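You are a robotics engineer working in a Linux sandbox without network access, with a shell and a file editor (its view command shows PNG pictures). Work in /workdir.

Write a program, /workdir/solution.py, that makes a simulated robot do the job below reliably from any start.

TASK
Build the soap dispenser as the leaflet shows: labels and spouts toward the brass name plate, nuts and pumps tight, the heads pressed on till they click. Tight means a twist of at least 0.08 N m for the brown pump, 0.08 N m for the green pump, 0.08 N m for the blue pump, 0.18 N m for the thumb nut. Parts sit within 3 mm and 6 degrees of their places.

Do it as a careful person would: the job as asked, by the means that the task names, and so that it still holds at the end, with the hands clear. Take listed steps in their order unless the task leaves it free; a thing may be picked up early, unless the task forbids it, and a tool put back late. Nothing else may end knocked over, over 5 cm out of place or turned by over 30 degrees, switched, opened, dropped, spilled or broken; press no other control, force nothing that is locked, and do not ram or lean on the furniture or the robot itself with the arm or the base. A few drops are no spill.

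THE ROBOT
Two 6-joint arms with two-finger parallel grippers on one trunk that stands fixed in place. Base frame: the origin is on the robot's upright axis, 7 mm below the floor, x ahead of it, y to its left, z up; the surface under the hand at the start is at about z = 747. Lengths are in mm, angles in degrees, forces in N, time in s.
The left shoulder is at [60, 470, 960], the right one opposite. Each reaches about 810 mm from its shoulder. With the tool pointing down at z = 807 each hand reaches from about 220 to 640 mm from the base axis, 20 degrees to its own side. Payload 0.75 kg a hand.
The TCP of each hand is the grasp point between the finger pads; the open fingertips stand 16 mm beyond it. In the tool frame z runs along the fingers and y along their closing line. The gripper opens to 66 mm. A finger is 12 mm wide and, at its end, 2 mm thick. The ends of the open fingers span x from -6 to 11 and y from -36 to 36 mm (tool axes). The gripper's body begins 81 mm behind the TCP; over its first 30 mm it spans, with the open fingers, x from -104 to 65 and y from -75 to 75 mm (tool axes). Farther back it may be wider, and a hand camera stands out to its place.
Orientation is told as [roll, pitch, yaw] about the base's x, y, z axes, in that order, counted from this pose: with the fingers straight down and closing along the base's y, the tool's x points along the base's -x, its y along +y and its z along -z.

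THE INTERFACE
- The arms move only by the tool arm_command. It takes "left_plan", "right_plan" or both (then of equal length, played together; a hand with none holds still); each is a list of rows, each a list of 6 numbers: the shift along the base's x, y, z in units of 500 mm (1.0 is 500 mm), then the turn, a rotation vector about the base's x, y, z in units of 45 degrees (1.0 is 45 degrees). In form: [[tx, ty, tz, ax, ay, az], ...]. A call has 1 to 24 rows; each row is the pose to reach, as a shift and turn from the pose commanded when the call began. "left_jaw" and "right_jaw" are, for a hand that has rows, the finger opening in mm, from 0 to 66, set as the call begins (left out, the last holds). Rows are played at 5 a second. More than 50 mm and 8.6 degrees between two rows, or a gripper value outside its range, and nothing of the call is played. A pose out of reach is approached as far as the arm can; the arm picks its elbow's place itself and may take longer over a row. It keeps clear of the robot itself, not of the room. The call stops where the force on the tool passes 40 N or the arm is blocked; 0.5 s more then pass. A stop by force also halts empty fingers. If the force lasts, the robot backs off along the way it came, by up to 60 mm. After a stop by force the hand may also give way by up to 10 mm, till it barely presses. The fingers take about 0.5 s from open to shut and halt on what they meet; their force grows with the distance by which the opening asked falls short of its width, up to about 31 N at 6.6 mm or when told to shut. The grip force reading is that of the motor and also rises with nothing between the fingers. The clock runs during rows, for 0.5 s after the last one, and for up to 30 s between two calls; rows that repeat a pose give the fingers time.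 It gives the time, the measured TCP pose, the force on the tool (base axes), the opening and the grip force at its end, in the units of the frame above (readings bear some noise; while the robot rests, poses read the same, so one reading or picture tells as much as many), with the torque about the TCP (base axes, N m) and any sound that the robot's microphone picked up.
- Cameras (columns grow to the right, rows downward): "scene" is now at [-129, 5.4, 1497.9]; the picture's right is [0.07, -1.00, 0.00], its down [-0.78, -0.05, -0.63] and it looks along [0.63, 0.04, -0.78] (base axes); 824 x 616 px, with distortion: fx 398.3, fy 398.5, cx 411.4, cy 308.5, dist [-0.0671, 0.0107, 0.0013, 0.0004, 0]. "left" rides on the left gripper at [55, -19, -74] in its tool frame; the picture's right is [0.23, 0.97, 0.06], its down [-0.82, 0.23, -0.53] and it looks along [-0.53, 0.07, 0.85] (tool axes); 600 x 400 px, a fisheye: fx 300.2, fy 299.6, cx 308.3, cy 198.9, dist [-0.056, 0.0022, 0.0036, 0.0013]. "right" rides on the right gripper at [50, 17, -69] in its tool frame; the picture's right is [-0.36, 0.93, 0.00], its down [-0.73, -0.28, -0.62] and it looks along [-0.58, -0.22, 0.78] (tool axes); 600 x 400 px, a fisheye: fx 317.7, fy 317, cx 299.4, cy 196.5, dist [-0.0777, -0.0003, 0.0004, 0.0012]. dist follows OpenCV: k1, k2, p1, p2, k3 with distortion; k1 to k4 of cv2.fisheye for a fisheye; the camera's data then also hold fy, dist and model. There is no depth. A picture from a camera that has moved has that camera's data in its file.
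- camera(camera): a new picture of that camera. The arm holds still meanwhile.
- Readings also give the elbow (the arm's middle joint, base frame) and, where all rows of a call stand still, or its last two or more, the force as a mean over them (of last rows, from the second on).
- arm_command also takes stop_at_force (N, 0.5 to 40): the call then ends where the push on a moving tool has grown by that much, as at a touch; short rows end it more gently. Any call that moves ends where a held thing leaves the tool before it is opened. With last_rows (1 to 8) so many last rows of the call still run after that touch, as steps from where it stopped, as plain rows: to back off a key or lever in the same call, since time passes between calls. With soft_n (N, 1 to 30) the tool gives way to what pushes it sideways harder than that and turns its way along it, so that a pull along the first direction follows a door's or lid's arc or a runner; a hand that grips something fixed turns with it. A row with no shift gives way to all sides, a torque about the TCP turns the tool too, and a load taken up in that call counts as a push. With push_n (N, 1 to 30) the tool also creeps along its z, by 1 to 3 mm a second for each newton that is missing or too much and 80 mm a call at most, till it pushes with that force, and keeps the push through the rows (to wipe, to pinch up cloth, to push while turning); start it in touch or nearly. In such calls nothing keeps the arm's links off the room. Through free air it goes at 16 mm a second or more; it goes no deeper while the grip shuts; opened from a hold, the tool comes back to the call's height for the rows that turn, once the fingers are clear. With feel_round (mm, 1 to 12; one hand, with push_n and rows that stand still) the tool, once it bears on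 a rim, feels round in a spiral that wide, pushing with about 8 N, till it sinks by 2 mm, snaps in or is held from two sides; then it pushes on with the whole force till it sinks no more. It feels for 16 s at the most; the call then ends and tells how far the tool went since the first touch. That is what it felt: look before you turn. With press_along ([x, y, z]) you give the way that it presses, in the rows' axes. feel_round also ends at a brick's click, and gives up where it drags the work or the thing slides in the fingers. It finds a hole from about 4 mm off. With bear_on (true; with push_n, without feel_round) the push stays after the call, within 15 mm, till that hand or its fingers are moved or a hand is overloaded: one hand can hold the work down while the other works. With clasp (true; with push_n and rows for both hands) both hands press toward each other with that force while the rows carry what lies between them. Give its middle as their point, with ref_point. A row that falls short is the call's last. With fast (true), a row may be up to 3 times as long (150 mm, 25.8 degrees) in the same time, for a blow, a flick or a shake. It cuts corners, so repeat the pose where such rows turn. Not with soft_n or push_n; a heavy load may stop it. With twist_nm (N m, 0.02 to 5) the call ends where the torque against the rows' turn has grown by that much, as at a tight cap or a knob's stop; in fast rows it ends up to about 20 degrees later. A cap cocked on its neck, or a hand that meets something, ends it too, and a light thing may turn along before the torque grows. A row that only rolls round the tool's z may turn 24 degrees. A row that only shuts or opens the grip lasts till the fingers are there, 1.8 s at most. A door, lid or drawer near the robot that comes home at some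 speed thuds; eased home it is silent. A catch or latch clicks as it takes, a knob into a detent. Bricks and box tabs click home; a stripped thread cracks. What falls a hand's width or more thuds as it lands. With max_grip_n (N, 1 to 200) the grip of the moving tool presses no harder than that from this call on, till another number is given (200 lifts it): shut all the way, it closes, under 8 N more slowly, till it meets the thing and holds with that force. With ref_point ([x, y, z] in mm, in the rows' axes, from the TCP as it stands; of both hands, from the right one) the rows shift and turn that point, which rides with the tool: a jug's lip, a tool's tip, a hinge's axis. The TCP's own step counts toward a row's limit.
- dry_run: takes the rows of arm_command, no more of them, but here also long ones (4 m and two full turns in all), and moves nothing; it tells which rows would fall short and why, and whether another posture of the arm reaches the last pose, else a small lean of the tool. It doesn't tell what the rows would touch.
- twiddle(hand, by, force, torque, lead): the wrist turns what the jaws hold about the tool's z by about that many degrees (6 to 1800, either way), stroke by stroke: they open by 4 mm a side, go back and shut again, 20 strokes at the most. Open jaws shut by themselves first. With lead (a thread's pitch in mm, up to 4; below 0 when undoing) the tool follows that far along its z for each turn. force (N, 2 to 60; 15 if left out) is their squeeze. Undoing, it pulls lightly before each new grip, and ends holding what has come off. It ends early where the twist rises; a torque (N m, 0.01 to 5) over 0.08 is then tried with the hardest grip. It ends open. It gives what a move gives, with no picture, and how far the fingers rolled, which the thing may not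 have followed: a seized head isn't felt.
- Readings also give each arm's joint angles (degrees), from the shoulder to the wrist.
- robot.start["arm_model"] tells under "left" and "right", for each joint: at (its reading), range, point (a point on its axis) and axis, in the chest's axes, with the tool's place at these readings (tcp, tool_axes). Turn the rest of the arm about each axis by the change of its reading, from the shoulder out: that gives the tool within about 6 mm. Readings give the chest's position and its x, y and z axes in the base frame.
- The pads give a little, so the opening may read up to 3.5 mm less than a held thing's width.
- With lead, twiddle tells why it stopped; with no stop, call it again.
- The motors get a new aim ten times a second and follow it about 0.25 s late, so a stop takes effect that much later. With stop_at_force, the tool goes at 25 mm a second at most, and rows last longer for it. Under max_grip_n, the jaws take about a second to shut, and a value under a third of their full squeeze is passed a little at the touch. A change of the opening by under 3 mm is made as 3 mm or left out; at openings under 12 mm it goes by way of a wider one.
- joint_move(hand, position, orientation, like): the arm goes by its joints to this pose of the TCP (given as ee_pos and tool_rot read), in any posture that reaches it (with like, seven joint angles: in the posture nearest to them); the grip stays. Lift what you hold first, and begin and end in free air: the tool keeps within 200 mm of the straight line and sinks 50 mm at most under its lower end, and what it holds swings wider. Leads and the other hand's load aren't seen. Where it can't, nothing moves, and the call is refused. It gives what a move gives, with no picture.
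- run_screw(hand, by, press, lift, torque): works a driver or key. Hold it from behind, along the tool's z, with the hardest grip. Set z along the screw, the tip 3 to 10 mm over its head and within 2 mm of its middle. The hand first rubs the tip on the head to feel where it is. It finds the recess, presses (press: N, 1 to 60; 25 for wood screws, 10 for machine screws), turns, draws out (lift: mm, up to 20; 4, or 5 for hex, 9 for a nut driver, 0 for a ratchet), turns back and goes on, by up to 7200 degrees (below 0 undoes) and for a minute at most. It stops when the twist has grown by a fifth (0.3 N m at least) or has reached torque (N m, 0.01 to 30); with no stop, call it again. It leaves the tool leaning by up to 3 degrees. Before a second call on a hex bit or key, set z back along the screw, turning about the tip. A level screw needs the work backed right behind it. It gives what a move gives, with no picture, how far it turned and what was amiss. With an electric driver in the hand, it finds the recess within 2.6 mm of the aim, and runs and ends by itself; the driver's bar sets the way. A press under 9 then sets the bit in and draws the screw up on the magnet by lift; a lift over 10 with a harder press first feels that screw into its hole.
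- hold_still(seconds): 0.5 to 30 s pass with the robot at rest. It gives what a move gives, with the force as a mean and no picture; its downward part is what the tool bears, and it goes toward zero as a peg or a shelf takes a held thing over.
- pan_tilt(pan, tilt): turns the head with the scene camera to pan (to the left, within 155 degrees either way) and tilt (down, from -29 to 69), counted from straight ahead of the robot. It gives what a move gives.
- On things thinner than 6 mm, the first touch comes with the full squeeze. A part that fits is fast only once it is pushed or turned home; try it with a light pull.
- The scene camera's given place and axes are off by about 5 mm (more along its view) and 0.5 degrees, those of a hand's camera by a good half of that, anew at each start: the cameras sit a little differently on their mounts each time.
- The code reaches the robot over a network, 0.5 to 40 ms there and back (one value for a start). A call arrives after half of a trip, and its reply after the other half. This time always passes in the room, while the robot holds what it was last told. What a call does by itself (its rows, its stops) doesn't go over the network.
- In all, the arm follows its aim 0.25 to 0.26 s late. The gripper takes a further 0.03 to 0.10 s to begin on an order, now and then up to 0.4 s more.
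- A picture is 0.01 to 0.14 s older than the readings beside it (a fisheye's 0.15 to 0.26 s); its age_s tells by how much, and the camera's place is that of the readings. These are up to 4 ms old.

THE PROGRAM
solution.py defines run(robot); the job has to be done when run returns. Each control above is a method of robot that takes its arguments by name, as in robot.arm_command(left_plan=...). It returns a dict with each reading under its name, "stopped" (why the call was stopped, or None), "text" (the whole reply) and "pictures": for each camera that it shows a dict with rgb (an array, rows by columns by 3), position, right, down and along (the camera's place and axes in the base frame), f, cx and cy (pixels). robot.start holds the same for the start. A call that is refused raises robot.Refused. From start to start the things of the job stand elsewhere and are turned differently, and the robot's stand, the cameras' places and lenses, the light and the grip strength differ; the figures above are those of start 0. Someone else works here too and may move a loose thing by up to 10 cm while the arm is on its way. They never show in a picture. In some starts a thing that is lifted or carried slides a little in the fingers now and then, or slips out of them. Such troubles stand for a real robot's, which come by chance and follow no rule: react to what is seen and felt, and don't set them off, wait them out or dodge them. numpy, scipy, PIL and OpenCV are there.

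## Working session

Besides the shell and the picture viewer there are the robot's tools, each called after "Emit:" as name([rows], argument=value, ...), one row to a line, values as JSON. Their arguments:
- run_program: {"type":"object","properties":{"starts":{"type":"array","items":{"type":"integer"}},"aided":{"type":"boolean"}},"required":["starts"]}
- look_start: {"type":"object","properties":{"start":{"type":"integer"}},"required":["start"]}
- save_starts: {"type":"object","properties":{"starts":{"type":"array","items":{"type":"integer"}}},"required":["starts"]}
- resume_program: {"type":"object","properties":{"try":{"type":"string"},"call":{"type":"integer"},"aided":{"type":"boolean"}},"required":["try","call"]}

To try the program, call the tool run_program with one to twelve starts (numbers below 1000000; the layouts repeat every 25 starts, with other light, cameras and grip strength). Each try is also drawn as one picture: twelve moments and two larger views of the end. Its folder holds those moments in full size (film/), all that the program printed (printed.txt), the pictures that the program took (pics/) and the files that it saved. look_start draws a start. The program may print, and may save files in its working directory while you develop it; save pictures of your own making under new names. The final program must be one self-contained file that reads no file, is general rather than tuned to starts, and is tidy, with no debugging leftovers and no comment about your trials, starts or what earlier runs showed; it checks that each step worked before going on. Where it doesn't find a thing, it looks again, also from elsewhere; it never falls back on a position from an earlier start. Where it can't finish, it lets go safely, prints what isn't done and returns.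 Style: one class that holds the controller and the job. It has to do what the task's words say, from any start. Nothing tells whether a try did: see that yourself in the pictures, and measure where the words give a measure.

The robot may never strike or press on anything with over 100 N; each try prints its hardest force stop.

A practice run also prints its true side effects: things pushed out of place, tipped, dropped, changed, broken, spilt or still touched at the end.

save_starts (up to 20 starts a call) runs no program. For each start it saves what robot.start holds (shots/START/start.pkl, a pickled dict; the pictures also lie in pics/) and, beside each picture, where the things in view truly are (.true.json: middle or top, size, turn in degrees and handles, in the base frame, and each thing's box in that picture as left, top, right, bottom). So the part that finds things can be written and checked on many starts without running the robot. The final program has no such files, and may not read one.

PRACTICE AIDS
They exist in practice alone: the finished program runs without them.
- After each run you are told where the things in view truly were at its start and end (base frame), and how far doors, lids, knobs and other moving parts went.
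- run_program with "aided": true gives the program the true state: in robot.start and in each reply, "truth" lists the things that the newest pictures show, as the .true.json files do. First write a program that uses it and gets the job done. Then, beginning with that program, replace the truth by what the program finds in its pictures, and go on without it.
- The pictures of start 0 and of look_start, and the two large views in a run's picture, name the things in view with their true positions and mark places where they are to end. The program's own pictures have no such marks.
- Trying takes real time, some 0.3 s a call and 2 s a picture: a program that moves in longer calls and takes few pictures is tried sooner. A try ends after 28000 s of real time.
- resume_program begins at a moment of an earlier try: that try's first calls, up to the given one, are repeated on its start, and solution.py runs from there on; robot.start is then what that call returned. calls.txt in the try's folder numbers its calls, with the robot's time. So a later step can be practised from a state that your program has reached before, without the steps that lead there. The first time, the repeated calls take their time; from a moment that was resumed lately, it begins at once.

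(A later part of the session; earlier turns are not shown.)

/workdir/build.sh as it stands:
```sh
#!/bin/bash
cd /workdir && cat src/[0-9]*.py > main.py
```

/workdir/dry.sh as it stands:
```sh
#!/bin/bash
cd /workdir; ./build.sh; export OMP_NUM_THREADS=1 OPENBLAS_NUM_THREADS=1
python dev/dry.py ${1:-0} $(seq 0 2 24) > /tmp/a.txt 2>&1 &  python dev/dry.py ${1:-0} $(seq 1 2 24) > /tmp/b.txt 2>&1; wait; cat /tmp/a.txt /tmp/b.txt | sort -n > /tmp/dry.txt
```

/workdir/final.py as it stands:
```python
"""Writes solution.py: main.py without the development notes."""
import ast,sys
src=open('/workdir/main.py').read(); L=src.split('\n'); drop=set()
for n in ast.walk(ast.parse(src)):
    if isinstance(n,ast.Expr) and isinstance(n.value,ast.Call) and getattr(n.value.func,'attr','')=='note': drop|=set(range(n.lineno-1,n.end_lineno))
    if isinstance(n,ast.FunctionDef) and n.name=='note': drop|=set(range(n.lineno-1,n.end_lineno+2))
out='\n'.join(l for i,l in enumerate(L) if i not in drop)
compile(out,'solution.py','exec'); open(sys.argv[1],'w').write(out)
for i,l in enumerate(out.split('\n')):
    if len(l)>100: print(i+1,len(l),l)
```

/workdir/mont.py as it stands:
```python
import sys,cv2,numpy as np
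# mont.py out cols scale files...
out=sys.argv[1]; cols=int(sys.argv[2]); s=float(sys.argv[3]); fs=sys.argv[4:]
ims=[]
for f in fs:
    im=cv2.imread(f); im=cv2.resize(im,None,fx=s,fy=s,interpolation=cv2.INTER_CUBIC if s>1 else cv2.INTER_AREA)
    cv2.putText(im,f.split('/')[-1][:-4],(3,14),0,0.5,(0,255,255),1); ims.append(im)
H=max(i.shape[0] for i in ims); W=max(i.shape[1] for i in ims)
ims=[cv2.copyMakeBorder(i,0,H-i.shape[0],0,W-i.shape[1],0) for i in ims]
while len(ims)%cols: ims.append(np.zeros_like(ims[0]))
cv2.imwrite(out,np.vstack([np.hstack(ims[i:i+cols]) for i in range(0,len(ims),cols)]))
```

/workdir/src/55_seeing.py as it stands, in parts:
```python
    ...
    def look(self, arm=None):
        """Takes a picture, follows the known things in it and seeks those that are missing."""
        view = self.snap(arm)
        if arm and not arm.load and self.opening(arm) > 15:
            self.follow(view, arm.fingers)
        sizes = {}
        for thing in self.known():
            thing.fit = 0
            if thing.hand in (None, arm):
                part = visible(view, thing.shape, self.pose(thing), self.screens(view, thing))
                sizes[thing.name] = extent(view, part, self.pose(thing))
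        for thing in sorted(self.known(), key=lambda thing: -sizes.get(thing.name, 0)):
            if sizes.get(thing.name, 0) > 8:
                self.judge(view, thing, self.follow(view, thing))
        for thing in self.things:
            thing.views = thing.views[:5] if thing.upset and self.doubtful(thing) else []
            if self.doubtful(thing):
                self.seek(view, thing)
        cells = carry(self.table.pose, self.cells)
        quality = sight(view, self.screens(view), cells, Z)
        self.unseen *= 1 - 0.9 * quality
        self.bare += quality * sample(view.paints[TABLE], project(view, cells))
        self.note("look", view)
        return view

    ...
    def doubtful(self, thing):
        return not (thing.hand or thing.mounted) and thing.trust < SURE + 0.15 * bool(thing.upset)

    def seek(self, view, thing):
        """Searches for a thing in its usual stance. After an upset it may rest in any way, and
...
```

```bash
cd /workdir && export OMP_NUM_THREADS=1 OPENBLAS_NUM_THREADS=1; ./e <<'E'
sub('src/55_seeing.py','''            thing.views = thing.views[:5] if thing.upset and self.doubtful(thing) else []
            if self.doubtful(thing):
                self.seek(view, thing)
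''','''            if doubtful := self.doubtful(thing):
                self.seek(view, thing)
            thing.views = thing.views[:5] if thing.upset and doubtful else []
''')
E
./build.sh; python dev/mem.py 055_start175; timeout 560 ./dry.sh; cut -c1-110 /tmp/dry.txt
```

```text
bare (12.6171875, 12.796875)
import (85.48046875, 85.3828125)
init (99.046875, 98.984375)
look (104.10546875, 223.625) {'hidden': (49, 52), 'appraise': (82, 6), 'blank': (41, 51), 'strikes': (13, 74), 'likeness': (46, 74), 'clearance': (0, 74)}
look (183.53125, 223.625) {'hidden': (49, 52), 'appraise': (82, 6), 'blank': (41, 51), 'strikes': (13, 74), 'likeness': (46, 74), 'clearance': (0, 74)}
look (130.046875, 223.625) {'hidden': (49, 52), 'appraise': (82, 6), 'blank': (41, 51), 'strikes': (13, 74), 'likeness': (46, 74), 'clearance': (0, 74)}
0 OK cpu 11 moves 17 rows 3538 site0[0 0]0.4 st:r2.9 2N:r3.5 st:r0.9 rB:l1.0 gB:l0.8 bB:l1.1 bar:l1.4 1N:r1.8 
1 OK cpu 20 moves 19 rows 3336 site0[-120  -45]3.4 1N:r2.0 st:r7.9 gP:r5.9 st:r2.2 base:l1.2 site0[-45 -15]1.6
2 OK cpu 17 moves 20 rows 4030 site-116[-15  90]2.8 st:r6.2 bP:r7.4 st:r2.7 base:l1.4 site-116[0 0]0.8 rB:l4.0
3 OK cpu 19 moves 19 rows 3350 site-116[ 30 165]2.9 base:l0.7 site116[-45  30]1.8 base:l1.1 site0[0 0]0.2 rB:l
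4 OK cpu 12 moves 17 rows 3382 site-116[-15 -30]2.4 st:r5.1 rP:r6.0 bH:r4.8 st:r1.1 base:r0.8 site-116[0 0]0.3
5 OK cpu 18 moves 19 rows 3719 site0[-75  30]2.7 1N:r2.3 st:r4.6 rP:r3.9 st:r1.2 base:r1.3 site116[0 0]0.7 rB:
6 OK cpu 24 moves 21 rows 3764 site116[-60  90]2.4 rP:r12.1 st:r3.7 bP:r5.8 st:r0.9 base:r0.9 site116[-30  30]
7 OK cpu 21 moves 18 rows 3089 site0[-150    0]6.3 2N:r4.0 gP:r6.8 base:r1.4 site0[-60   0]3.5 base:r1.1 site-
8 OK cpu 25 moves 20 rows 3756 site0[-60 195]4.3 rB:l1.8 base:r1.5 site0[-30 120]2.5 base:l1.4 site-116[-30  4
9 OK cpu 19 moves 18 rows 3332 site116[ -60 -120]3.5 rP:l4.6 base:l0.8 site-116[-30  30]1.8 2N:l3.0 base:l0.9 
10 OK cpu 15 moves 16 rows 3218 site0[-75  45]2.2 base:l1.2 site-116[0 0]0.2 rB:l0.8 gB:l0.9 bB:l0.9 bar:l6.6 
11 OK cpu 18 moves 17 rows 3136 site-116[0 0]5.4 rB:r1.4 gB:l3.3 gB:r1.0 bB:l4.1 bB:r1.8 bar:l7.5 bar:r2.9 1N:
12 OK cpu 21 moves 24 rows 4118 site0[-90  90]4.6 gB:l1.9 st:r4.5 rP:r4.9 rH:r11.4 bH:l2.2 st:r1.0 base:l2.3 s
13 OK cpu 15 moves 18 rows 3565 site116[-120   30]2.8 st:r8.2 rP:r6.2 st:r5.1 base:l1.8 site116[-45  15]2.0 ba
14 OK cpu 13 moves 20 rows 3608 site116[-90  45]2.9 st:r3.5 rP:r6.4 gB:l2.8 gP:l8.1 bP:r5.2 st:r0.9 base:l1.5 
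15 OK cpu 66 moves 26 rows 4148 site0[-165   30]3.6 base:r1.9 site0[-45  45]2.2 base:r1.3 site-116[0 0]0.2 1N:
16 OK cpu 14 moves 21 rows 3954 site-116[-75  30]2.7 rP:r7.1 st:r5.5 gP:r4.7 st:r0.8 base:l1.4 site-116[0 0]0.
17 OK cpu 17 moves 17 rows 3302 site-116[-60 -15]3.9 rP:l6.9 rH:l2.2 base:l0.8 site-116[0 0]0.5 rB:l1.4 gB:l2.
18 OK cpu 19 moves 19 rows 3342 site-116[-75 -90]4.8 st:r3.6 bP:r4.4 st:r1.0 base:l1.0 site-116[-15 -45]3.9 ba
19 OK cpu 17 moves 20 rows 3568 site116[-150  -60]3.8 rP:r7.4 st:r3.5 gP:r4.6 st:r0.9 base:r1.8 site0[-30 -30]
20 OK cpu 11 moves 13 rows 2855 site116[-75  45]2.7 base:l1.3 site-116[0 0]0.2 rB:l0.8 gB:l0.9 bB:l0.9 bar:l2.
21 OK cpu 20 moves 19 rows 3582 site0[-150  -30]2.8 base:l1.5 site0[-75 -15]2.0 base:l1.1 site-116[0 0]0.2 rB:
22 OK cpu 23 moves 23 rows 4066 site-116[-210    0]7.0 st:r5.1 rP:r8.5 gP:r7.5 rH:l3.3 st:r2.7 base:l3.8 site-
23 OK cpu 25 moves 24 rows 4000 site116[ 15 285]7.1 rB:l2.6 bB:l3.2 base:r2.1 site-116[ 45 195]4.0 base:l1.0 s
24 OK cpu 16 moves 16 rows 3004 site-116[ -30 -150]4.9 rH:r2.3 base:r1.8 site-116[-15 -60]3.0 base:r1.0 site-1
```

```bash
cd /workdir && ./build.sh && python final.py solution.py && rm -rf keep/src_056 && cp -r src keep/src_056 && cp solution.py keep/solution_056.py && python -m pyflakes solution.py 2>&1 | head; grep -n "note\|truth\|open(\|pickle" solution.py
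```

```text
python3.13: No module named pyflakes
```

Emit:
run_program(starts=[183,184,185,186,187,188,189,190,191,192])

```text
start 183: the program ran to its end; ended at 1705 s after 1095 calls; force stops 0; side effects: none; picture: runs/056_start183/film.png
truly, at the start (base frame, mm): dispenser base middle [486.0, -59.0, 810.0], turned 64.0 degrees; brown bottle middle [493.0, 192.0, 811.0], turned -149.0 degrees; green bottle middle [553.0, 467.0, 811.0], turned -26.0 degrees; blue bottle middle [453.0, 457.0, 811.0], turned -110.0 degrees; lock bar middle [295.0, 250.0, 767.0], turned -104.0 degrees; brown pump middle [428.0, -510.0, 766.0], turned 134.0 degrees; brown pump head middle [344.0, -127.0, 760.0], turned 28.0 degrees; green pump middle [499.0, -500.0, 766.0], turned -14.0 degrees; green pump head middle [367.0, -303.0, 760.0], turned -107.0 degrees; blue pump middle [620.0, -462.0, 766.0], turned 69.0 degrees; blue pump head middle [276.0, -23.0, 760.0], turned 125.0 degrees; thumb nut middle [313.0, -389.0, 758.0], turned -168.0 degrees; thumb nut middle [333.0, -208.0, 758.0], turned -26.0 degrees; pump stand middle [520.0, -355.0, 805.0], turned -68.0 degrees; bar rest middle [299.0, 251.0, 757.0], turned -117.0 degrees
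truly, at the end (base frame, mm): dispenser base middle [414.0, 103.0, 810.0], turned 56.0 degrees; brown bottle middle [379.0, 52.0, 823.0], turned 54.0 degrees; green bottle middle [414.0, 103.0, 823.0], turned 54.0 degrees; blue bottle middle [449.0, 154.0, 823.0], turned 53.0 degrees; lock bar middle [413.0, 102.0, 860.0], turned 56.0 degrees; brown pump middle [379.0, 52.0, 839.0], turned -142.0 degrees; brown pump head middle [389.0, 45.0, 906.0], turned 56.0 degrees; green pump middle [414.0, 103.0, 839.0], turned -150.0 degrees; green pump head middle [424.0, 96.0, 906.0], turned 54.0 degrees; blue pump middle [449.0, 154.0, 839.0], turned 43.0 degrees; blue pump head middle [459.0, 147.0, 906.0], turned 56.0 degrees; thumb nut middle [480.0, 198.0, 871.0], turned 114.0 degrees; thumb nut middle [348.0, 7.0, 871.0], turned -83.0 degrees; pump stand middle [520.0, -355.0, 805.0], turned -68.0 degrees; bar rest middle [299.0, 251.0, 757.0], turned -117.0 degrees; coffee spoon middle [275.0, 861.0, 766.0], turned -87.0 degrees
Trouble: the left arm was stopped: stopped in row 7 (left hand): the held thing left the tool; the commanded pose is now the measured one
Trouble: the left arm was stopped: stopped in row 5 (left hand): the held thing left the tool; the commanded pose is now the measured one
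The dispenser is built.

start 184: the program crashed; ended at 662 s after 417 calls; force stops 0; side effects: ds plate is still touched; picture: runs/056_start184/film.png
truly, at the start (base frame, mm): dispenser base middle [459.0, 173.0, 806.0], turned 160.0 degrees; brown bottle middle [530.0, 461.0, 806.0], turned 79.0 degrees; green bottle middle [373.0, 319.0, 806.0], turned 58.0 degrees; blue bottle middle [469.0, 302.0, 806.0], turned 97.0 degrees; lock bar middle [277.0, 366.0, 762.0], turned 80.0 degrees; brown pump middle [344.0, 89.0, 761.0], turned -59.0 degrees; brown pump head middle [263.0, -306.0, 755.0], turned -68.0 degrees; green pump middle [447.0, -381.0, 761.0], turned -81.0 degrees; green pump head middle [309.0, -15.0, 755.0], turned 52.0 degrees; blue pump middle [549.0, 22.0, 761.0], turned -146.0 degrees; blue pump head middle [297.0, -98.0, 755.0], turned -127.0 degrees; thumb nut middle [404.0, -70.0, 753.0], turned 137.0 degrees; thumb nut middle [230.0, 161.0, 753.0], turned 24.0 degrees; bar rest middle [281.0, 368.0, 752.0], turned -104.0 degrees; pump stand middle [544.0, -248.0, 800.0], turned -34.0 degrees; leaflet middle [763.0, 160.0, 878.0], turned -96.0 degrees
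truly, at the end (base frame, mm): dispenser base middle [424.0, 204.0, 806.0], turned 172.0 degrees; brown bottle middle [512.0, 396.0, 769.0], turned 49.0 degrees; green bottle middle [423.0, 203.0, 818.0], turned 172.0 degrees; blue bottle middle [362.0, 213.0, 818.0], turned 172.0 degrees; lock bar middle [426.0, 204.0, 908.0], turned 173.0 degrees; brown pump middle [344.0, 89.0, 761.0], turned -59.0 degrees; brown pump head middle [263.0, -306.0, 755.0], turned -68.0 degrees; green pump middle [447.0, -381.0, 761.0], turned -81.0 degrees; green pump head middle [309.0, -15.0, 755.0], turned 52.0 degrees; blue pump middle [549.0, 22.0, 761.0], turned -146.0 degrees; blue pump head middle [297.0, -98.0, 755.0], turned -127.0 degrees; thumb nut middle [404.0, -70.0, 753.0], turned 137.0 degrees; thumb nut middle [230.0, 161.0, 753.0], turned 24.0 degrees; bar rest middle [281.0, 368.0, 752.0], turned -104.0 degrees; leaflet middle [777.0, 164.0, 878.0], turned -100.0 degrees
Trouble: the lock bar has slid in the fingers
Trouble: the left hand has come down on something
Trouble: the lock bar doesn't sit in its place
Trouble: the lock bar won't go in
Trouble: the lock bar can't be put down
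Trouble: the lock bar can't be put down
Trouble: the lock bar can't be put down
Trouble: the lock bar can't be put down
Trouble: the lock bar can't be put down
Trouble: the lock bar can't be put down
Trouble: the lock bar can't be put down
Trouble: the lock bar can't be put down
Trouble: the lock bar can't be put down
Trouble: the lock bar can't be put down
Trouble: the lock bar can't be put down
Trouble: the lock bar can't be put down
Trouble: the lock bar can't be put down
Trouble: the lock bar can't be put down
Traceback (most recent call last):
  File "solution.py", line 2373, in run
    Dispenser(robot).build()
    ~~~~~~~~~~~~~~~~~~~~~~^^
  File "solution.py", line 2364, in build
    self.assemble()
    ~~~~~~~~~~~~~^^
  File "solution.py", line 2356, in assemble
    if not part.done and not self.attempt(self.install, part):
                             ~~~~~~~~~~~~^^^^^^^^^^^^^^^^^^^^
  File "solution.py", line 2346, in attempt
    step(*arguments)
    ~~~~^^^^^^^^^^^^
  File "solution.py", line 2285, in install
    self.mount(thing)
    ~~~~~~~~~~^^^^^^^
  File "solution.py", line 2144, in mount
    arm = self.fetch(thing)
  File "solution.py", line 2064, in fetch
    self.pick(thing, move)
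    ~~~~~~~~~^^^^^^^^^^^^^
  File "solution.py", line 1825, in pick
    arm, held = move.arm, self.grasp(thing, move)
                          ~~~~~~~~~~^^^^^^^^^^^^^
  File "solution.py", line 1808, in grasp
    arm, grip, shifts, planned = move.arm, move.grip, move.way_in.shifts, self.pose(thing)
                                                      ^^^^^^^^^^^^^^^^^^
AttributeError: 'types.SimpleNamespace' object has no attribute 'shifts'

start 185: the program ran to its end; ended at 1520 s after 969 calls; force stops 0; side effects: none; picture: runs/056_start185/film.png
truly, at the start (base frame, mm): dispenser base middle [439.0, -2.0, 798.0], turned -114.0 degrees; brown bottle middle [325.0, 539.0, 798.0], turned 49.0 degrees; green bottle middle [428.0, 308.0, 798.0], turned -149.0 degrees; blue bottle middle [527.0, 260.0, 798.0], turned -101.0 degrees; lock bar middle [236.0, 299.0, 754.0], turned -79.0 degrees; brown pump middle [602.0, 152.0, 753.0], turned -128.0 degrees; brown pump head middle [468.0, -281.0, 747.0], turned -4.0 degrees; green pump middle [457.0, -175.0, 753.0], turned 39.0 degrees; green pump head middle [423.0, -373.0, 747.0], turned 156.0 degrees; blue pump middle [356.0, -284.0, 753.0], turned 80.0 degrees; blue pump head middle [577.0, 5.0, 747.0], turned -160.0 degrees; thumb nut middle [568.0, -114.0, 745.0], turned -45.0 degrees; thumb nut middle [310.0, -127.0, 745.0], turned -13.0 degrees; bar rest middle [238.0, 304.0, 744.0], turned -73.0 degrees; pump stand middle [605.0, -282.0, 792.0], turned -105.0 degrees; leaflet middle [765.0, 104.0, 870.0], turned -76.0 degrees
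truly, at the end (base frame, mm): dispenser base middle [372.0, 68.0, 798.0], turned -114.0 degrees; brown bottle middle [397.0, 125.0, 810.0], turned -115.0 degrees; green bottle middle [373.0, 68.0, 810.0], turned -115.0 degrees; blue bottle middle [348.0, 11.0, 810.0], turned -114.0 degrees; lock bar middle [372.0, 69.0, 847.0], turned 67.0 degrees; brown pump middle [397.0, 125.0, 826.0], turned 89.0 degrees; brown pump head middle [386.0, 130.0, 893.0], turned -113.0 degrees; green pump middle [373.0, 68.0, 826.0], turned 173.0 degrees; green pump head middle [362.0, 72.0, 893.0], turned -113.0 degrees; blue pump middle [348.0, 11.0, 826.0], turned 178.0 degrees; blue pump head middle [337.0, 16.0, 893.0], turned -114.0 degrees; thumb nut middle [419.0, 174.0, 858.0], turned 34.0 degrees; thumb nut middle [326.0, -38.0, 858.0], turned -179.0 degrees; bar rest middle [238.0, 304.0, 744.0], turned -73.0 degrees
Trouble: the second nut isn't where it was
The dispenser is built.

start 186: the program ran to its end; ended at 1489 s after 943 calls; force stops 0; side effects: none; picture: runs/056_start186/film.png
truly, at the start (base frame, mm): dispenser base middle [427.0, -187.0, 807.0], turned -95.0 degrees; brown bottle middle [558.0, -97.0, 807.0], turned -100.0 degrees; green bottle middle [537.0, 150.0, 807.0], turned 27.0 degrees; blue bottle middle [555.0, 42.0, 807.0], turned 0.0 degrees; lock bar middle [394.0, 188.0, 763.0], turned -104.0 degrees; brown pump head middle [226.0, -386.0, 756.0], turned 114.0 degrees; green pump middle [539.0, -512.0, 762.0], turned -92.0 degrees; green pump head middle [220.0, -510.0, 756.0], turned -143.0 degrees; blue pump middle [329.0, -438.0, 762.0], turned 64.0 degrees; blue pump head middle [572.0, -183.0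, 756.0], turned -107.0 degrees; thumb nut middle [325.0, -87.0, 754.0], turned 41.0 degrees; thumb nut middle [350.0, -129.0, 754.0], turned 104.0 degrees; pump stand middle [420.0, -507.0, 801.0], turned -106.0 degrees; bar rest middle [397.0, 192.0, 753.0], turned -124.0 degrees
truly, at the end (base frame, mm): dispenser base middle [425.0, -187.0, 807.0], turned -94.0 degrees; brown bottle middle [430.0, -125.0, 819.0], turned -96.0 degrees; green bottle middle [425.0, -188.0, 819.0], turned -96.0 degrees; blue bottle middle [420.0, -250.0, 819.0], turned -95.0 degrees; lock bar middle [425.0, -188.0, 857.0], turned -94.0 degrees; brown pump middle [430.0, -125.0, 836.0], turned -60.0 degrees; brown pump head middle [419.0, -124.0, 903.0], turned -95.0 degrees; green pump middle [425.0, -188.0, 836.0], turned -150.0 degrees; green pump head middle [413.0, -187.0, 903.0], turned -95.0 degrees; blue pump middle [420.0, -250.0, 836.0], turned -53.0 degrees; blue pump head middle [408.0, -249.0, 903.0], turned -94.0 degrees; thumb nut middle [416.0, -303.0, 868.0], turned -98.0 degrees; thumb nut middle [434.0, -72.0, 868.0], turned 126.0 degrees; pump stand middle [420.0, -507.0, 801.0], turned -106.0 degrees
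Trouble: the second nut isn't where it was
The dispenser is built.

start 187: the program ran to its end; ended at 1754 s after 1130 calls; force stops 0; side effects: none; picture: runs/056_start187/film.png
truly, at the start (base frame, mm): dispenser base middle [523.0, 13.0, 800.0], turned -139.0 degrees; brown bottle middle [454.0, 315.0, 801.0], turned 131.0 degrees; green bottle middle [477.0, 214.0, 801.0], turned 100.0 degrees; blue bottle middle [529.0, 496.0, 801.0], turned 164.0 degrees; lock bar middle [334.0, 279.0, 757.0], turned -108.0 degrees; brown pump middle [470.0, -361.0, 756.0], turned -136.0 degrees; brown pump head middle [645.0, -198.0, 750.0], turned -145.0 degrees; green pump middle [291.0, -77.0, 756.0], turned -127.0 degrees; green pump head middle [668.0, -254.0, 750.0], turned -124.0 degrees; blue pump middle [628.0, -372.0, 756.0], turned 49.0 degrees; blue pump head middle [405.0, 136.0, 750.0], turned -117.0 degrees; thumb nut middle [363.0, -469.0, 748.0], turned -169.0 degrees; thumb nut middle [346.0, -82.0, 748.0], turned 87.0 degrees; bar rest middle [336.0, 282.0, 747.0], turned -95.0 degrees; pump stand middle [526.0, -302.0, 795.0], turned -103.0 degrees
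truly, at the end (base frame, mm): dispenser base middle [438.0, 112.0, 800.0], turned -140.0 degrees; brown bottle middle [486.0, 152.0, 813.0], turned -140.0 degrees; green bottle middle [437.0, 112.0, 813.0], turned -142.0 degrees; blue bottle middle [390.0, 72.0, 813.0], turned -142.0 degrees; lock bar middle [437.0, 112.0, 850.0], turned 40.0 degrees; brown pump middle [486.0, 152.0, 829.0], turned 25.0 degrees; brown pump head middle [478.0, 161.0, 896.0], turned -141.0 degrees; green pump middle [437.0, 112.0, 829.0], turned -177.0 degrees; green pump head middle [430.0, 121.0, 896.0], turned -140.0 degrees; blue pump middle [390.0, 72.0, 829.0], turned -122.0 degrees; blue pump head middle [382.0, 81.0, 896.0], turned -140.0 degrees; thumb nut middle [527.0, 186.0, 861.0], turned 19.0 degrees; thumb nut middle [349.0, 37.0, 861.0], turned 44.0 degrees; bar rest middle [336.0, 282.0, 747.0], turned -95.0 degrees; pump stand middle [526.0, -301.0, 795.0], turned -103.0 degrees
Trouble: the left hand can't reach its goal
The dispenser is built.

start 188: the program ran to its end; ended at 1739 s after 1075 calls; force stops 0; side effects: none; picture: runs/056_start188/film.png
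truly, at the start (base frame, mm): dispenser base middle [460.0, 57.0, 810.0], turned 10.0 degrees; brown bottle middle [525.0, 184.0, 811.0], turned 177.0 degrees; green bottle middle [420.0, 382.0, 811.0], turned -120.0 degrees; blue bottle middle [523.0, 277.0, 811.0], turned -96.0 degrees; lock bar middle [289.0, 245.0, 767.0], turned -80.0 degrees; brown pump middle [729.0, -207.0, 766.0], turned 6.0 degrees; brown pump head middle [535.0, -380.0, 760.0], turned 127.0 degrees; green pump middle [692.0, -381.0, 766.0], turned 129.0 degrees; green pump head middle [308.0, -105.0, 760.0], turned -125.0 degrees; blue pump middle [578.0, -296.0, 766.0], turned -20.0 degrees; blue pump head middle [416.0, -254.0, 760.0], turned 89.0 degrees; thumb nut middle [333.0, -368.0, 758.0], turned 175.0 degrees; thumb nut middle [406.0, -113.0, 758.0], turned -115.0 degrees; bar rest middle [292.0, 246.0, 757.0], turned -91.0 degrees
truly, at the end (base frame, mm): dispenser base middle [358.0, 62.0, 810.0], turned 30.0 degrees; brown bottle middle [305.0, 31.0, 823.0], turned 28.0 degrees; green bottle middle [359.0, 62.0, 823.0], turned 29.0 degrees; blue bottle middle [412.0, 93.0, 823.0], turned 29.0 degrees; lock bar middle [357.0, 62.0, 860.0], turned 30.0 degrees; brown pump middle [305.0, 31.0, 839.0], turned -29.0 degrees; brown pump head middle [311.0, 20.0, 906.0], turned 30.0 degrees; green pump middle [359.0, 62.0, 839.0], turned 67.0 degrees; green pump head middle [364.0, 52.0, 906.0], turned 30.0 degrees; blue pump middle [412.0, 93.0, 839.0], turned -10.0 degrees; blue pump head middle [418.0, 83.0, 906.0], turned 31.0 degrees; thumb nut middle [258.0, 3.0, 871.0], turned 132.0 degrees; thumb nut middle [458.0, 121.0, 871.0], turned 67.0 degrees; bar rest middle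 [292.0, 246.0, 757.0], turned -91.0 degrees
Trouble: the right hand has come down on something
Trouble: the right hand has come down on something
Trouble: the green pump isn't where it was
The dispenser is built.

start 189: the program ran to its end; ended at 1716 s after 1087 calls; force stops 0; side effects: none; picture: runs/056_start189/film.png
truly, at the start (base frame, mm): dispenser base middle [500.0, 146.0, 800.0], turned -95.0 degrees; brown bottle middle [524.0, 345.0, 800.0], turned 85.0 degrees; green bottle middle [600.0, 183.0, 800.0], turned -126.0 degrees; blue bottle middle [595.0, 376.0, 800.0], turned 79.0 degrees; lock bar middle [325.0, 423.0, 756.0], turned 106.0 degrees; brown pump middle [500.0, -78.0, 755.0], turned -112.0 degrees; brown pump head middle [345.0, -110.0, 749.0], turned 55.0 degrees; green pump middle [647.0, 69.0, 755.0], turned -66.0 degrees; green pump head middle [301.0, 88.0, 749.0], turned 77.0 degrees; blue pump middle [403.0, 0.0, 755.0], turned -46.0 degrees; blue pump head middle [438.0, -98.0, 749.0], turned -176.0 degrees; thumb nut middle [273.0, -38.0, 747.0], turned -133.0 degrees; thumb nut middle [302.0, -195.0, 747.0], turned -38.0 degrees; pump stand middle [528.0, -178.0, 794.0], turned -94.0 degrees; bar rest middle [324.0, 421.0, 746.0], turned -100.0 degrees
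truly, at the end (base frame, mm): dispenser base middle [459.0, 166.0, 800.0], turned -117.0 degrees; brown bottle middle [487.0, 222.0, 812.0], turned -119.0 degrees; green bottle middle [459.0, 166.0, 812.0], turned -117.0 degrees; blue bottle middle [431.0, 111.0, 812.0], turned -118.0 degrees; lock bar middle [460.0, 167.0, 849.0], turned 63.0 degrees; brown pump middle [487.0, 222.0, 828.0], turned 8.0 degrees; brown pump head middle [476.0, 227.0, 895.0], turned -117.0 degrees; green pump middle [459.0, 166.0, 828.0], turned 167.0 degrees; green pump head middle [449.0, 171.0, 895.0], turned -116.0 degrees; blue pump middle [431.0, 111.0, 828.0], turned -144.0 degrees; blue pump head middle [421.0, 116.0, 895.0], turned -117.0 degrees; thumb nut middle [511.0, 270.0, 860.0], turned -101.0 degrees; thumb nut middle [407.0, 62.0, 860.0], turned 179.0 degrees; bar rest middle [324.0, 421.0, 746.0], turned -100.0 degrees
Trouble: the brown pump isn't where it was
The dispenser is built.

start 190: the program ran to its end; ended at 1450 s after 932 calls; force stops 0; side effects: none; picture: runs/056_start190/film.png
truly, at the start (base frame, mm): dispenser base middle [521.0, -6.0, 801.0], turned 39.0 degrees; brown bottle middle [509.0, 308.0, 801.0], turned 26.0 degrees; green bottle middle [558.0, 166.0, 801.0], turned -127.0 degrees; blue bottle middle [624.0, 336.0, 801.0], turned -12.0 degrees; lock bar middle [331.0, 279.0, 757.0], turned -41.0 degrees; brown pump middle [609.0, -171.0, 756.0], turned -33.0 degrees; brown pump head middle [463.0, -314.0, 750.0], turned 38.0 degrees; green pump middle [406.0, -449.0, 756.0], turned -105.0 degrees; green pump head middle [377.0, -200.0, 750.0], turned 152.0 degrees; blue pump middle [648.0, -439.0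, 755.0], turned -79.0 degrees; blue pump head middle [367.0, -350.0, 750.0], turned 72.0 degrees; thumb nut middle [585.0, -471.0, 748.0], turned -152.0 degrees; thumb nut middle [305.0, 84.0, 748.0], turned 147.0 degrees; bar rest middle [334.0, 274.0, 747.0], turned -60.0 degrees; pump stand middle [611.0, -294.0, 795.0], turned -70.0 degrees
truly, at the end (base frame, mm): dispenser base middle [358.0, 53.0, 801.0], turned 29.0 degrees; brown bottle middle [304.0, 23.0, 813.0], turned 28.0 degrees; green bottle middle [358.0, 53.0, 813.0], turned 28.0 degrees; blue bottle middle [412.0, 83.0, 813.0], turned 28.0 degrees; lock bar middle [359.0, 54.0, 850.0], turned -150.0 degrees; brown pump middle [304.0, 23.0, 829.0], turned -171.0 degrees; brown pump head middle [310.0, 12.0, 896.0], turned 30.0 degrees; green pump middle [358.0, 53.0, 829.0], turned -61.0 degrees; green pump head middle [364.0, 43.0, 896.0], turned 30.0 degrees; blue pump middle [412.0, 83.0, 829.0], turned -165.0 degrees; blue pump head middle [418.0, 73.0, 896.0], turned 30.0 degrees; thumb nut middle [459.0, 110.0, 861.0], turned -132.0 degrees; thumb nut middle [257.0, -4.0, 861.0], turned 77.0 degrees; bar rest middle [334.0, 274.0, 747.0], turned -60.0 degrees; coffee spoon middle [191.0, 838.0, 756.0], turned -79.0 degrees
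The dispenser is built.

start 191: the program ran to its end; ended at 1641 s after 1051 calls; force stops 0; side effects: none; picture: runs/056_start191/film.png
truly, at the start (base frame, mm): dispenser base middle [446.0, 85.0, 806.0], turned -172.0 degrees; brown bottle middle [771.0, 318.0, 806.0], turned 67.0 degrees; green bottle middle [569.0, 339.0, 806.0], turned 128.0 degrees; blue bottle middle [687.0, 230.0, 806.0], turned -17.0 degrees; lock bar middle [454.0, 380.0, 762.0], turned 117.0 degrees; brown pump middle [553.0, -80.0, 761.0], turned 33.0 degrees; brown pump head middle [361.0, -187.0, 755.0], turned 153.0 degrees; green pump middle [536.0, -165.0, 761.0], turned 81.0 degrees; green pump head middle [355.0, -85.0, 755.0], turned -39.0 degrees; blue pump middle [369.0, -321.0, 761.0], turned -162.0 degrees; blue pump head middle [260.0, -154.0, 755.0], turned -44.0 degrees; thumb nut middle [387.0, 187.0, 753.0], turned 24.0 degrees; thumb nut middle [308.0, -35.0, 753.0], turned -16.0 degrees; pump stand middle [495.0, -243.0, 800.0], turned -97.0 degrees; bar rest middle [453.0, 382.0, 752.0], turned -81.0 degrees
truly, at the end (base frame, mm): dispenser base middle [394.0, 109.0, 806.0], turned -156.0 degrees; brown bottle middle [451.0, 134.0, 818.0], turned -157.0 degrees; green bottle middle [394.0, 109.0, 818.0], turned -158.0 degrees; blue bottle middle [338.0, 84.0, 818.0], turned -156.0 degrees; lock bar middle [395.0, 109.0, 856.0], turned -156.0 degrees; brown pump middle [451.0, 134.0, 835.0], turned -145.0 degrees; brown pump head middle [446.0, 145.0, 901.0], turned -154.0 degrees; green pump middle [394.0, 109.0, 835.0], turned -121.0 degrees; green pump head middle [389.0, 119.0, 901.0], turned -155.0 degrees; blue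 pump middle [338.0, 84.0, 835.0], turned 123.0 degrees; blue pump head middle [334.0, 94.0, 901.0], turned -156.0 degrees; thumb nut middle [500.0, 157.0, 867.0], turned -55.0 degrees; thumb nut middle [289.0, 61.0, 867.0], turned 51.0 degrees; bar rest middle [453.0, 382.0, 752.0], turned -81.0 degrees
The dispenser is built.

start 192: the program ran to its end; ended at 1586 s after 1021 calls; force stops 0; side effects: none; picture: runs/056_start192/film.png
truly, at the start (base frame, mm): dispenser base middle [380.0, -64.0, 800.0], turned -95.0 degrees; brown bottle middle [300.0, 396.0, 800.0], turned 17.0 degrees; green bottle middle [379.0, 119.0, 800.0], turned 50.0 degrees; blue bottle middle [395.0, 282.0, 800.0], turned -97.0 degrees; lock bar middle [263.0, 206.0, 756.0], turned -93.0 degrees; brown pump middle [286.0, -55.0, 755.0], turned -143.0 degrees; brown pump head middle [265.0, 18.0, 749.0], turned -175.0 degrees; green pump middle [310.0, -314.0, 755.0], turned -73.0 degrees; green pump head middle [472.0, -493.0, 749.0], turned 56.0 degrees; blue pump middle [497.0, -169.0, 755.0], turned 78.0 degrees; blue pump head middle [272.0, -189.0, 749.0], turned -154.0 degrees; thumb nut middle [205.0, -163.0, 747.0], turned 162.0 degrees; thumb nut middle [301.0, -395.0, 747.0], turned 6.0 degrees; bar rest middle [265.0, 205.0, 746.0], turned -81.0 degrees; pump stand middle [503.0, -335.0, 794.0], turned -77.0 degrees; leaflet middle [690.0, -18.0, 872.0], turned -89.0 degrees
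truly, at the end (base frame, mm): dispenser base middle [347.0, -76.0, 800.0], turned -78.0 degrees; brown bottle middle [334.0, -16.0, 812.0], turned -79.0 degrees; green bottle middle [347.0, -77.0, 812.0], turned -78.0 degrees; blue bottle middle [360.0, -137.0, 812.0], turned -79.0 degrees; lock bar middle [346.0, -76.0, 850.0], turned -78.0 degrees; brown pump middle [334.0, -16.0, 829.0], turned -137.0 degrees; brown pump head middle [322.0, -18.0, 895.0], turned -78.0 degrees; green pump middle [347.0, -77.0, 829.0], turned -137.0 degrees; green pump head middle [336.0, -79.0, 895.0], turned -79.0 degrees; blue pump middle [360.0, -137.0, 829.0], turned -154.0 degrees; blue pump head middle [349.0, -140.0, 896.0], turned -76.0 degrees; thumb nut middle [322.0, 37.0, 861.0], turned -14.0 degrees; thumb nut middle [372.0, -190.0, 861.0], turned -64.0 degrees; pump stand middle [503.0, -335.0, 794.0], turned -77.0 degrees; bar rest middle [265.0, 205.0, 746.0], turned -81.0 degrees
Trouble: the first nut has slid in the fingers
The dispenser is built.
```

View /workdir/runs/056_start184/film.png

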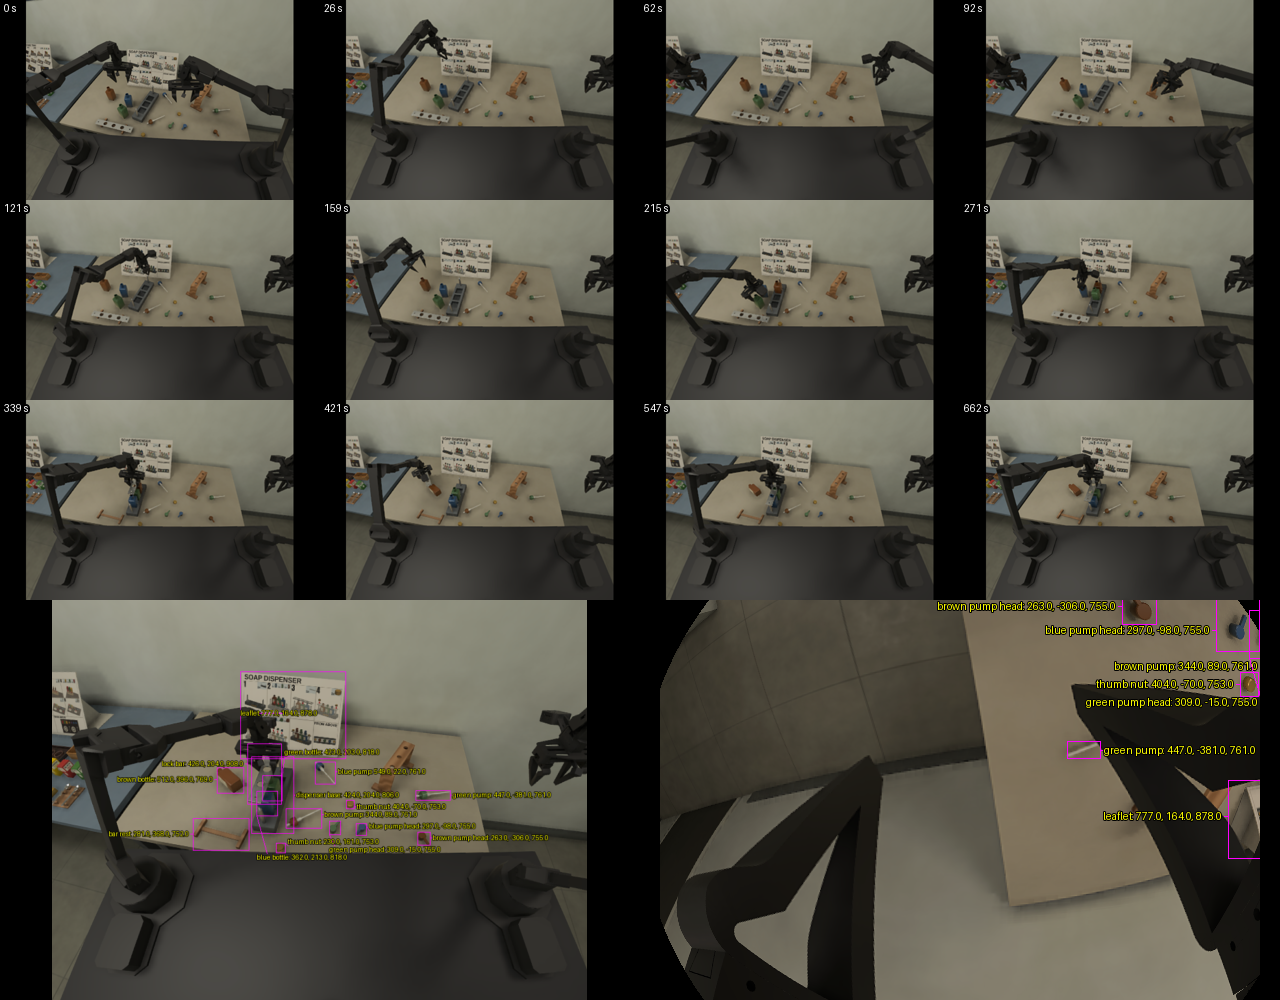

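```bash
cd /workdir; ls runs/056_start184 runs/056_start184/film; ls runs/056_start184/pics | grep png | tr '\n' ' '; grep -v "arm_command$\|camera$" runs/056_start184/calls.txt | head -20; grep -n camera runs/056_start184/calls.txt | awk '{printf "%d:%s/%s ", NR, $1, $2}' | sed 's/:[0-9]*:/:/g'
```

```text
runs/056_start184:
calls.txt
film
film.png
pics
printed.txt
solution.py

runs/056_start184/film:
00_0s.png
01_26s.png
02_62s.png
03_92s.png
04_121s.png
05_159s.png
06_215s.png
07_271s.png
08_339s.png
09_421s.png
10_547s.png
11_662s.png
000_left.png 000_right.png 000_scene.png 006_scene.png 009_left.png 012_left.png 016_left.png 019_left.png 023_left.png 026_left.png 031_right.png 034_right.png 037_right.png 042_right.png 046_right.png 049_right.png 056_left.png 059_left.png 062_left.png 070_left.png 073_left.png 077_left.png 079_left.png 084_left.png 086_left.png 096_left.png 100_left.png 102_left.png 104_left.png 107_left.png 109_left.png 111_left.png 113_left.png 118_left.png 121_left.png 124_left.png 134_left.png 138_left.png 142_left.png 144_left.png 147_left.png 149_left.png 151_left.png 153_left.png 155_left.png 157_left.png 159_left.png 162_left.png 166_left.png 168_left.png 171_left.png 178_left.png 182_left.png 184_left.png 186_left.png 188_left.png 190_left.png 192_left.png 194_left.png 197_left.png 201_left.png 204_left.png 207_left.png 218_left.png 222_left.png 223_left.png 225_left.png 227_left.png 229_left.png 231_left.png 233_left.png 235_left.png 237_left.png 239_left.png 242_left.png 243_left.png 246_left.png 250_left.png 255_left.png 258_left.png 268_left.png 270_left.png 274_left.png 279_left.png 290_left.png 293_left.png 294_left.png 297_left.png 299_left.png 301_left.png 303_left.png 304_left.png 306_left.png 308_left.png 310_left.png 312_left.png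 314_left.png 316_left.png 318_left.png 320_left.png 324_left.png 327_left.png 329_left.png 331_left.png 334_left.png 339_left.png 341_left.png 347_left.png 350_left.png 351_left.png 353_left.png 355_left.png 358_left.png 360_left.png 362_left.png 364_left.png 366_left.png 368_left.png 371_left.png 372_left.png 374_left.png 376_left.png 378_left.png 380_left.png 382_left.png 384_left.png 386_left.png 389_left.png 391_left.png 393_left.png 395_left.png 397_left.png 399_left.png 401_left.png 403_left.png 405_left.png 407_left.png 409_left.png 411_left.png 413_left.png 415_left.png 417_left.png 420_left.png 422_left.png 424_left.png 426_left.png 428_left.png 430_left.png 434_left.png 436_left.png 438_left.png 441_left.png 443_left.png 445_left.png 447_left.png 449_left.png 451_left.png 453_left.png 456_left.png 458_left.png 460_left.png 462_left.png 1 1.2 s pan_tilt
1:5/9.0 2:7/19.3 3:9/25.9 4:12/36.3 5:14/40.3 6:17/50.0 7:19/55.0 8:23/64.8 9:25/69.4 10:27/75.3 11:31/86.7 12:34/95.4 13:36/99.3 14:41/111.4 15:43/120.8 16:46/123.8 17:53/136.1 18:55/139.8 19:58/151.4 20:60/154.4 21:64/165.4 22:66/167.4 23:75/177.3 24:78/184.3 25:80/187.9 26:82/190.2 27:84/192.1 28:86/193.9 29:88/195.6 30:90/197.8 31:94/205.9 32:97/212.3 33:99/214.8 34:109/226.1 35:112/233.0 36:116/238.4 37:118/240.8 38:120/242.6 39:122/244.5 40:124/246.2 41:126/248.0 42:128/249.9 43:130/251.8 44:132/253.6 45:134/256.0 46:138/263.9 47:140/268.3 48:142/271.0 49:149/279.5 50:152/285.6 51:154/289.2 52:156/292.0 53:158/294.4 54:160/296.5 55:162/298.5 56:164/300.4 57:166/302.9 58:170/311.4 59:173/317.9 60:175/320.1 61:186/331.3 62:189/338.6 63:190/339.1 64:192/340.8 65:194/342.6 66:196/344.9 67:198/347.5 68:200/349.8 69:202/351.6 70:204/353.1 71:206/354.6 72:208/356.6 73:209/357.6 74:212/361.0 75:216/374.4 76:220/379.6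 77:223/391.3 78:232/403.0 79:234/406.9 80:238/417.9 81:242/422.5 82:253/433.6 83:256/441.2 84:257/441.8 85:259/443.8 86:261/445.8 87:263/447.3 88:265/449.3 89:266/450.0 90:268/451.6 91:270/453.4 92:272/455.4 93:274/457.3 94:276/459.0 95:278/460.8 96:280/462.6 97:282/464.3 98:285/467.7 99:288/472.2 100:290/475.8 101:292/480.7 102:295/484.3 103:299/496.7 104:301/498.9 105:307/506.0 106:310/513.7 107:311/514.1 108:313/516.1 109:315/517.9 110:317/519.3 111:319/520.6 112:321/522.1 113:323/523.5 114:325/524.8 115:327/526.1 116:330/529.5 117:331/530.5 118:333/532.4 119:335/534.3 120:337/536.7 121:339/539.2 122:341/541.2 123:343/543.0 124:345/544.8 125:347/547.2 126:349/549.4 127:351/551.3 128:353/553.2 129:355/555.0 130:357/557.0 131:359/558.8 132:361/561.3 133:363/563.5 134:365/565.2 135:367/566.9 136:369/569.5 137:371/571.8 138:373/573.4 139:375/575.3 140:377/577.0 141:379/579.7 142:381/581.9 143:383/583.7 144:385/585.5 145:387/588.1 146:391/593.0 147:393/598.3 148:395/603.6 149:397/608.5 150:399/614.1 151:401/619.2 152:403/624.1 153:405/629.3 154:407/634.9 155:409/640.1 156:411/645.5 157:413/651.0 158:415/656.6 159:417/662.1 
```

```bash
cd /workdir && P=runs/056_start184/pics; python mont.py v/a.png 4 0.75 $(for n in 207 218 222 229 235 237 239 242 243 246 250 255 258 268 270 274; do echo $P/${n}_left.png; done); python mont.py v/b.png 4 0.75 $(for n in 279 290 293 303 320 324 327 329 331 334 339 341 347 350 371 434; do echo $P/${n}_left.png; done)
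```

```text
(no output)
```

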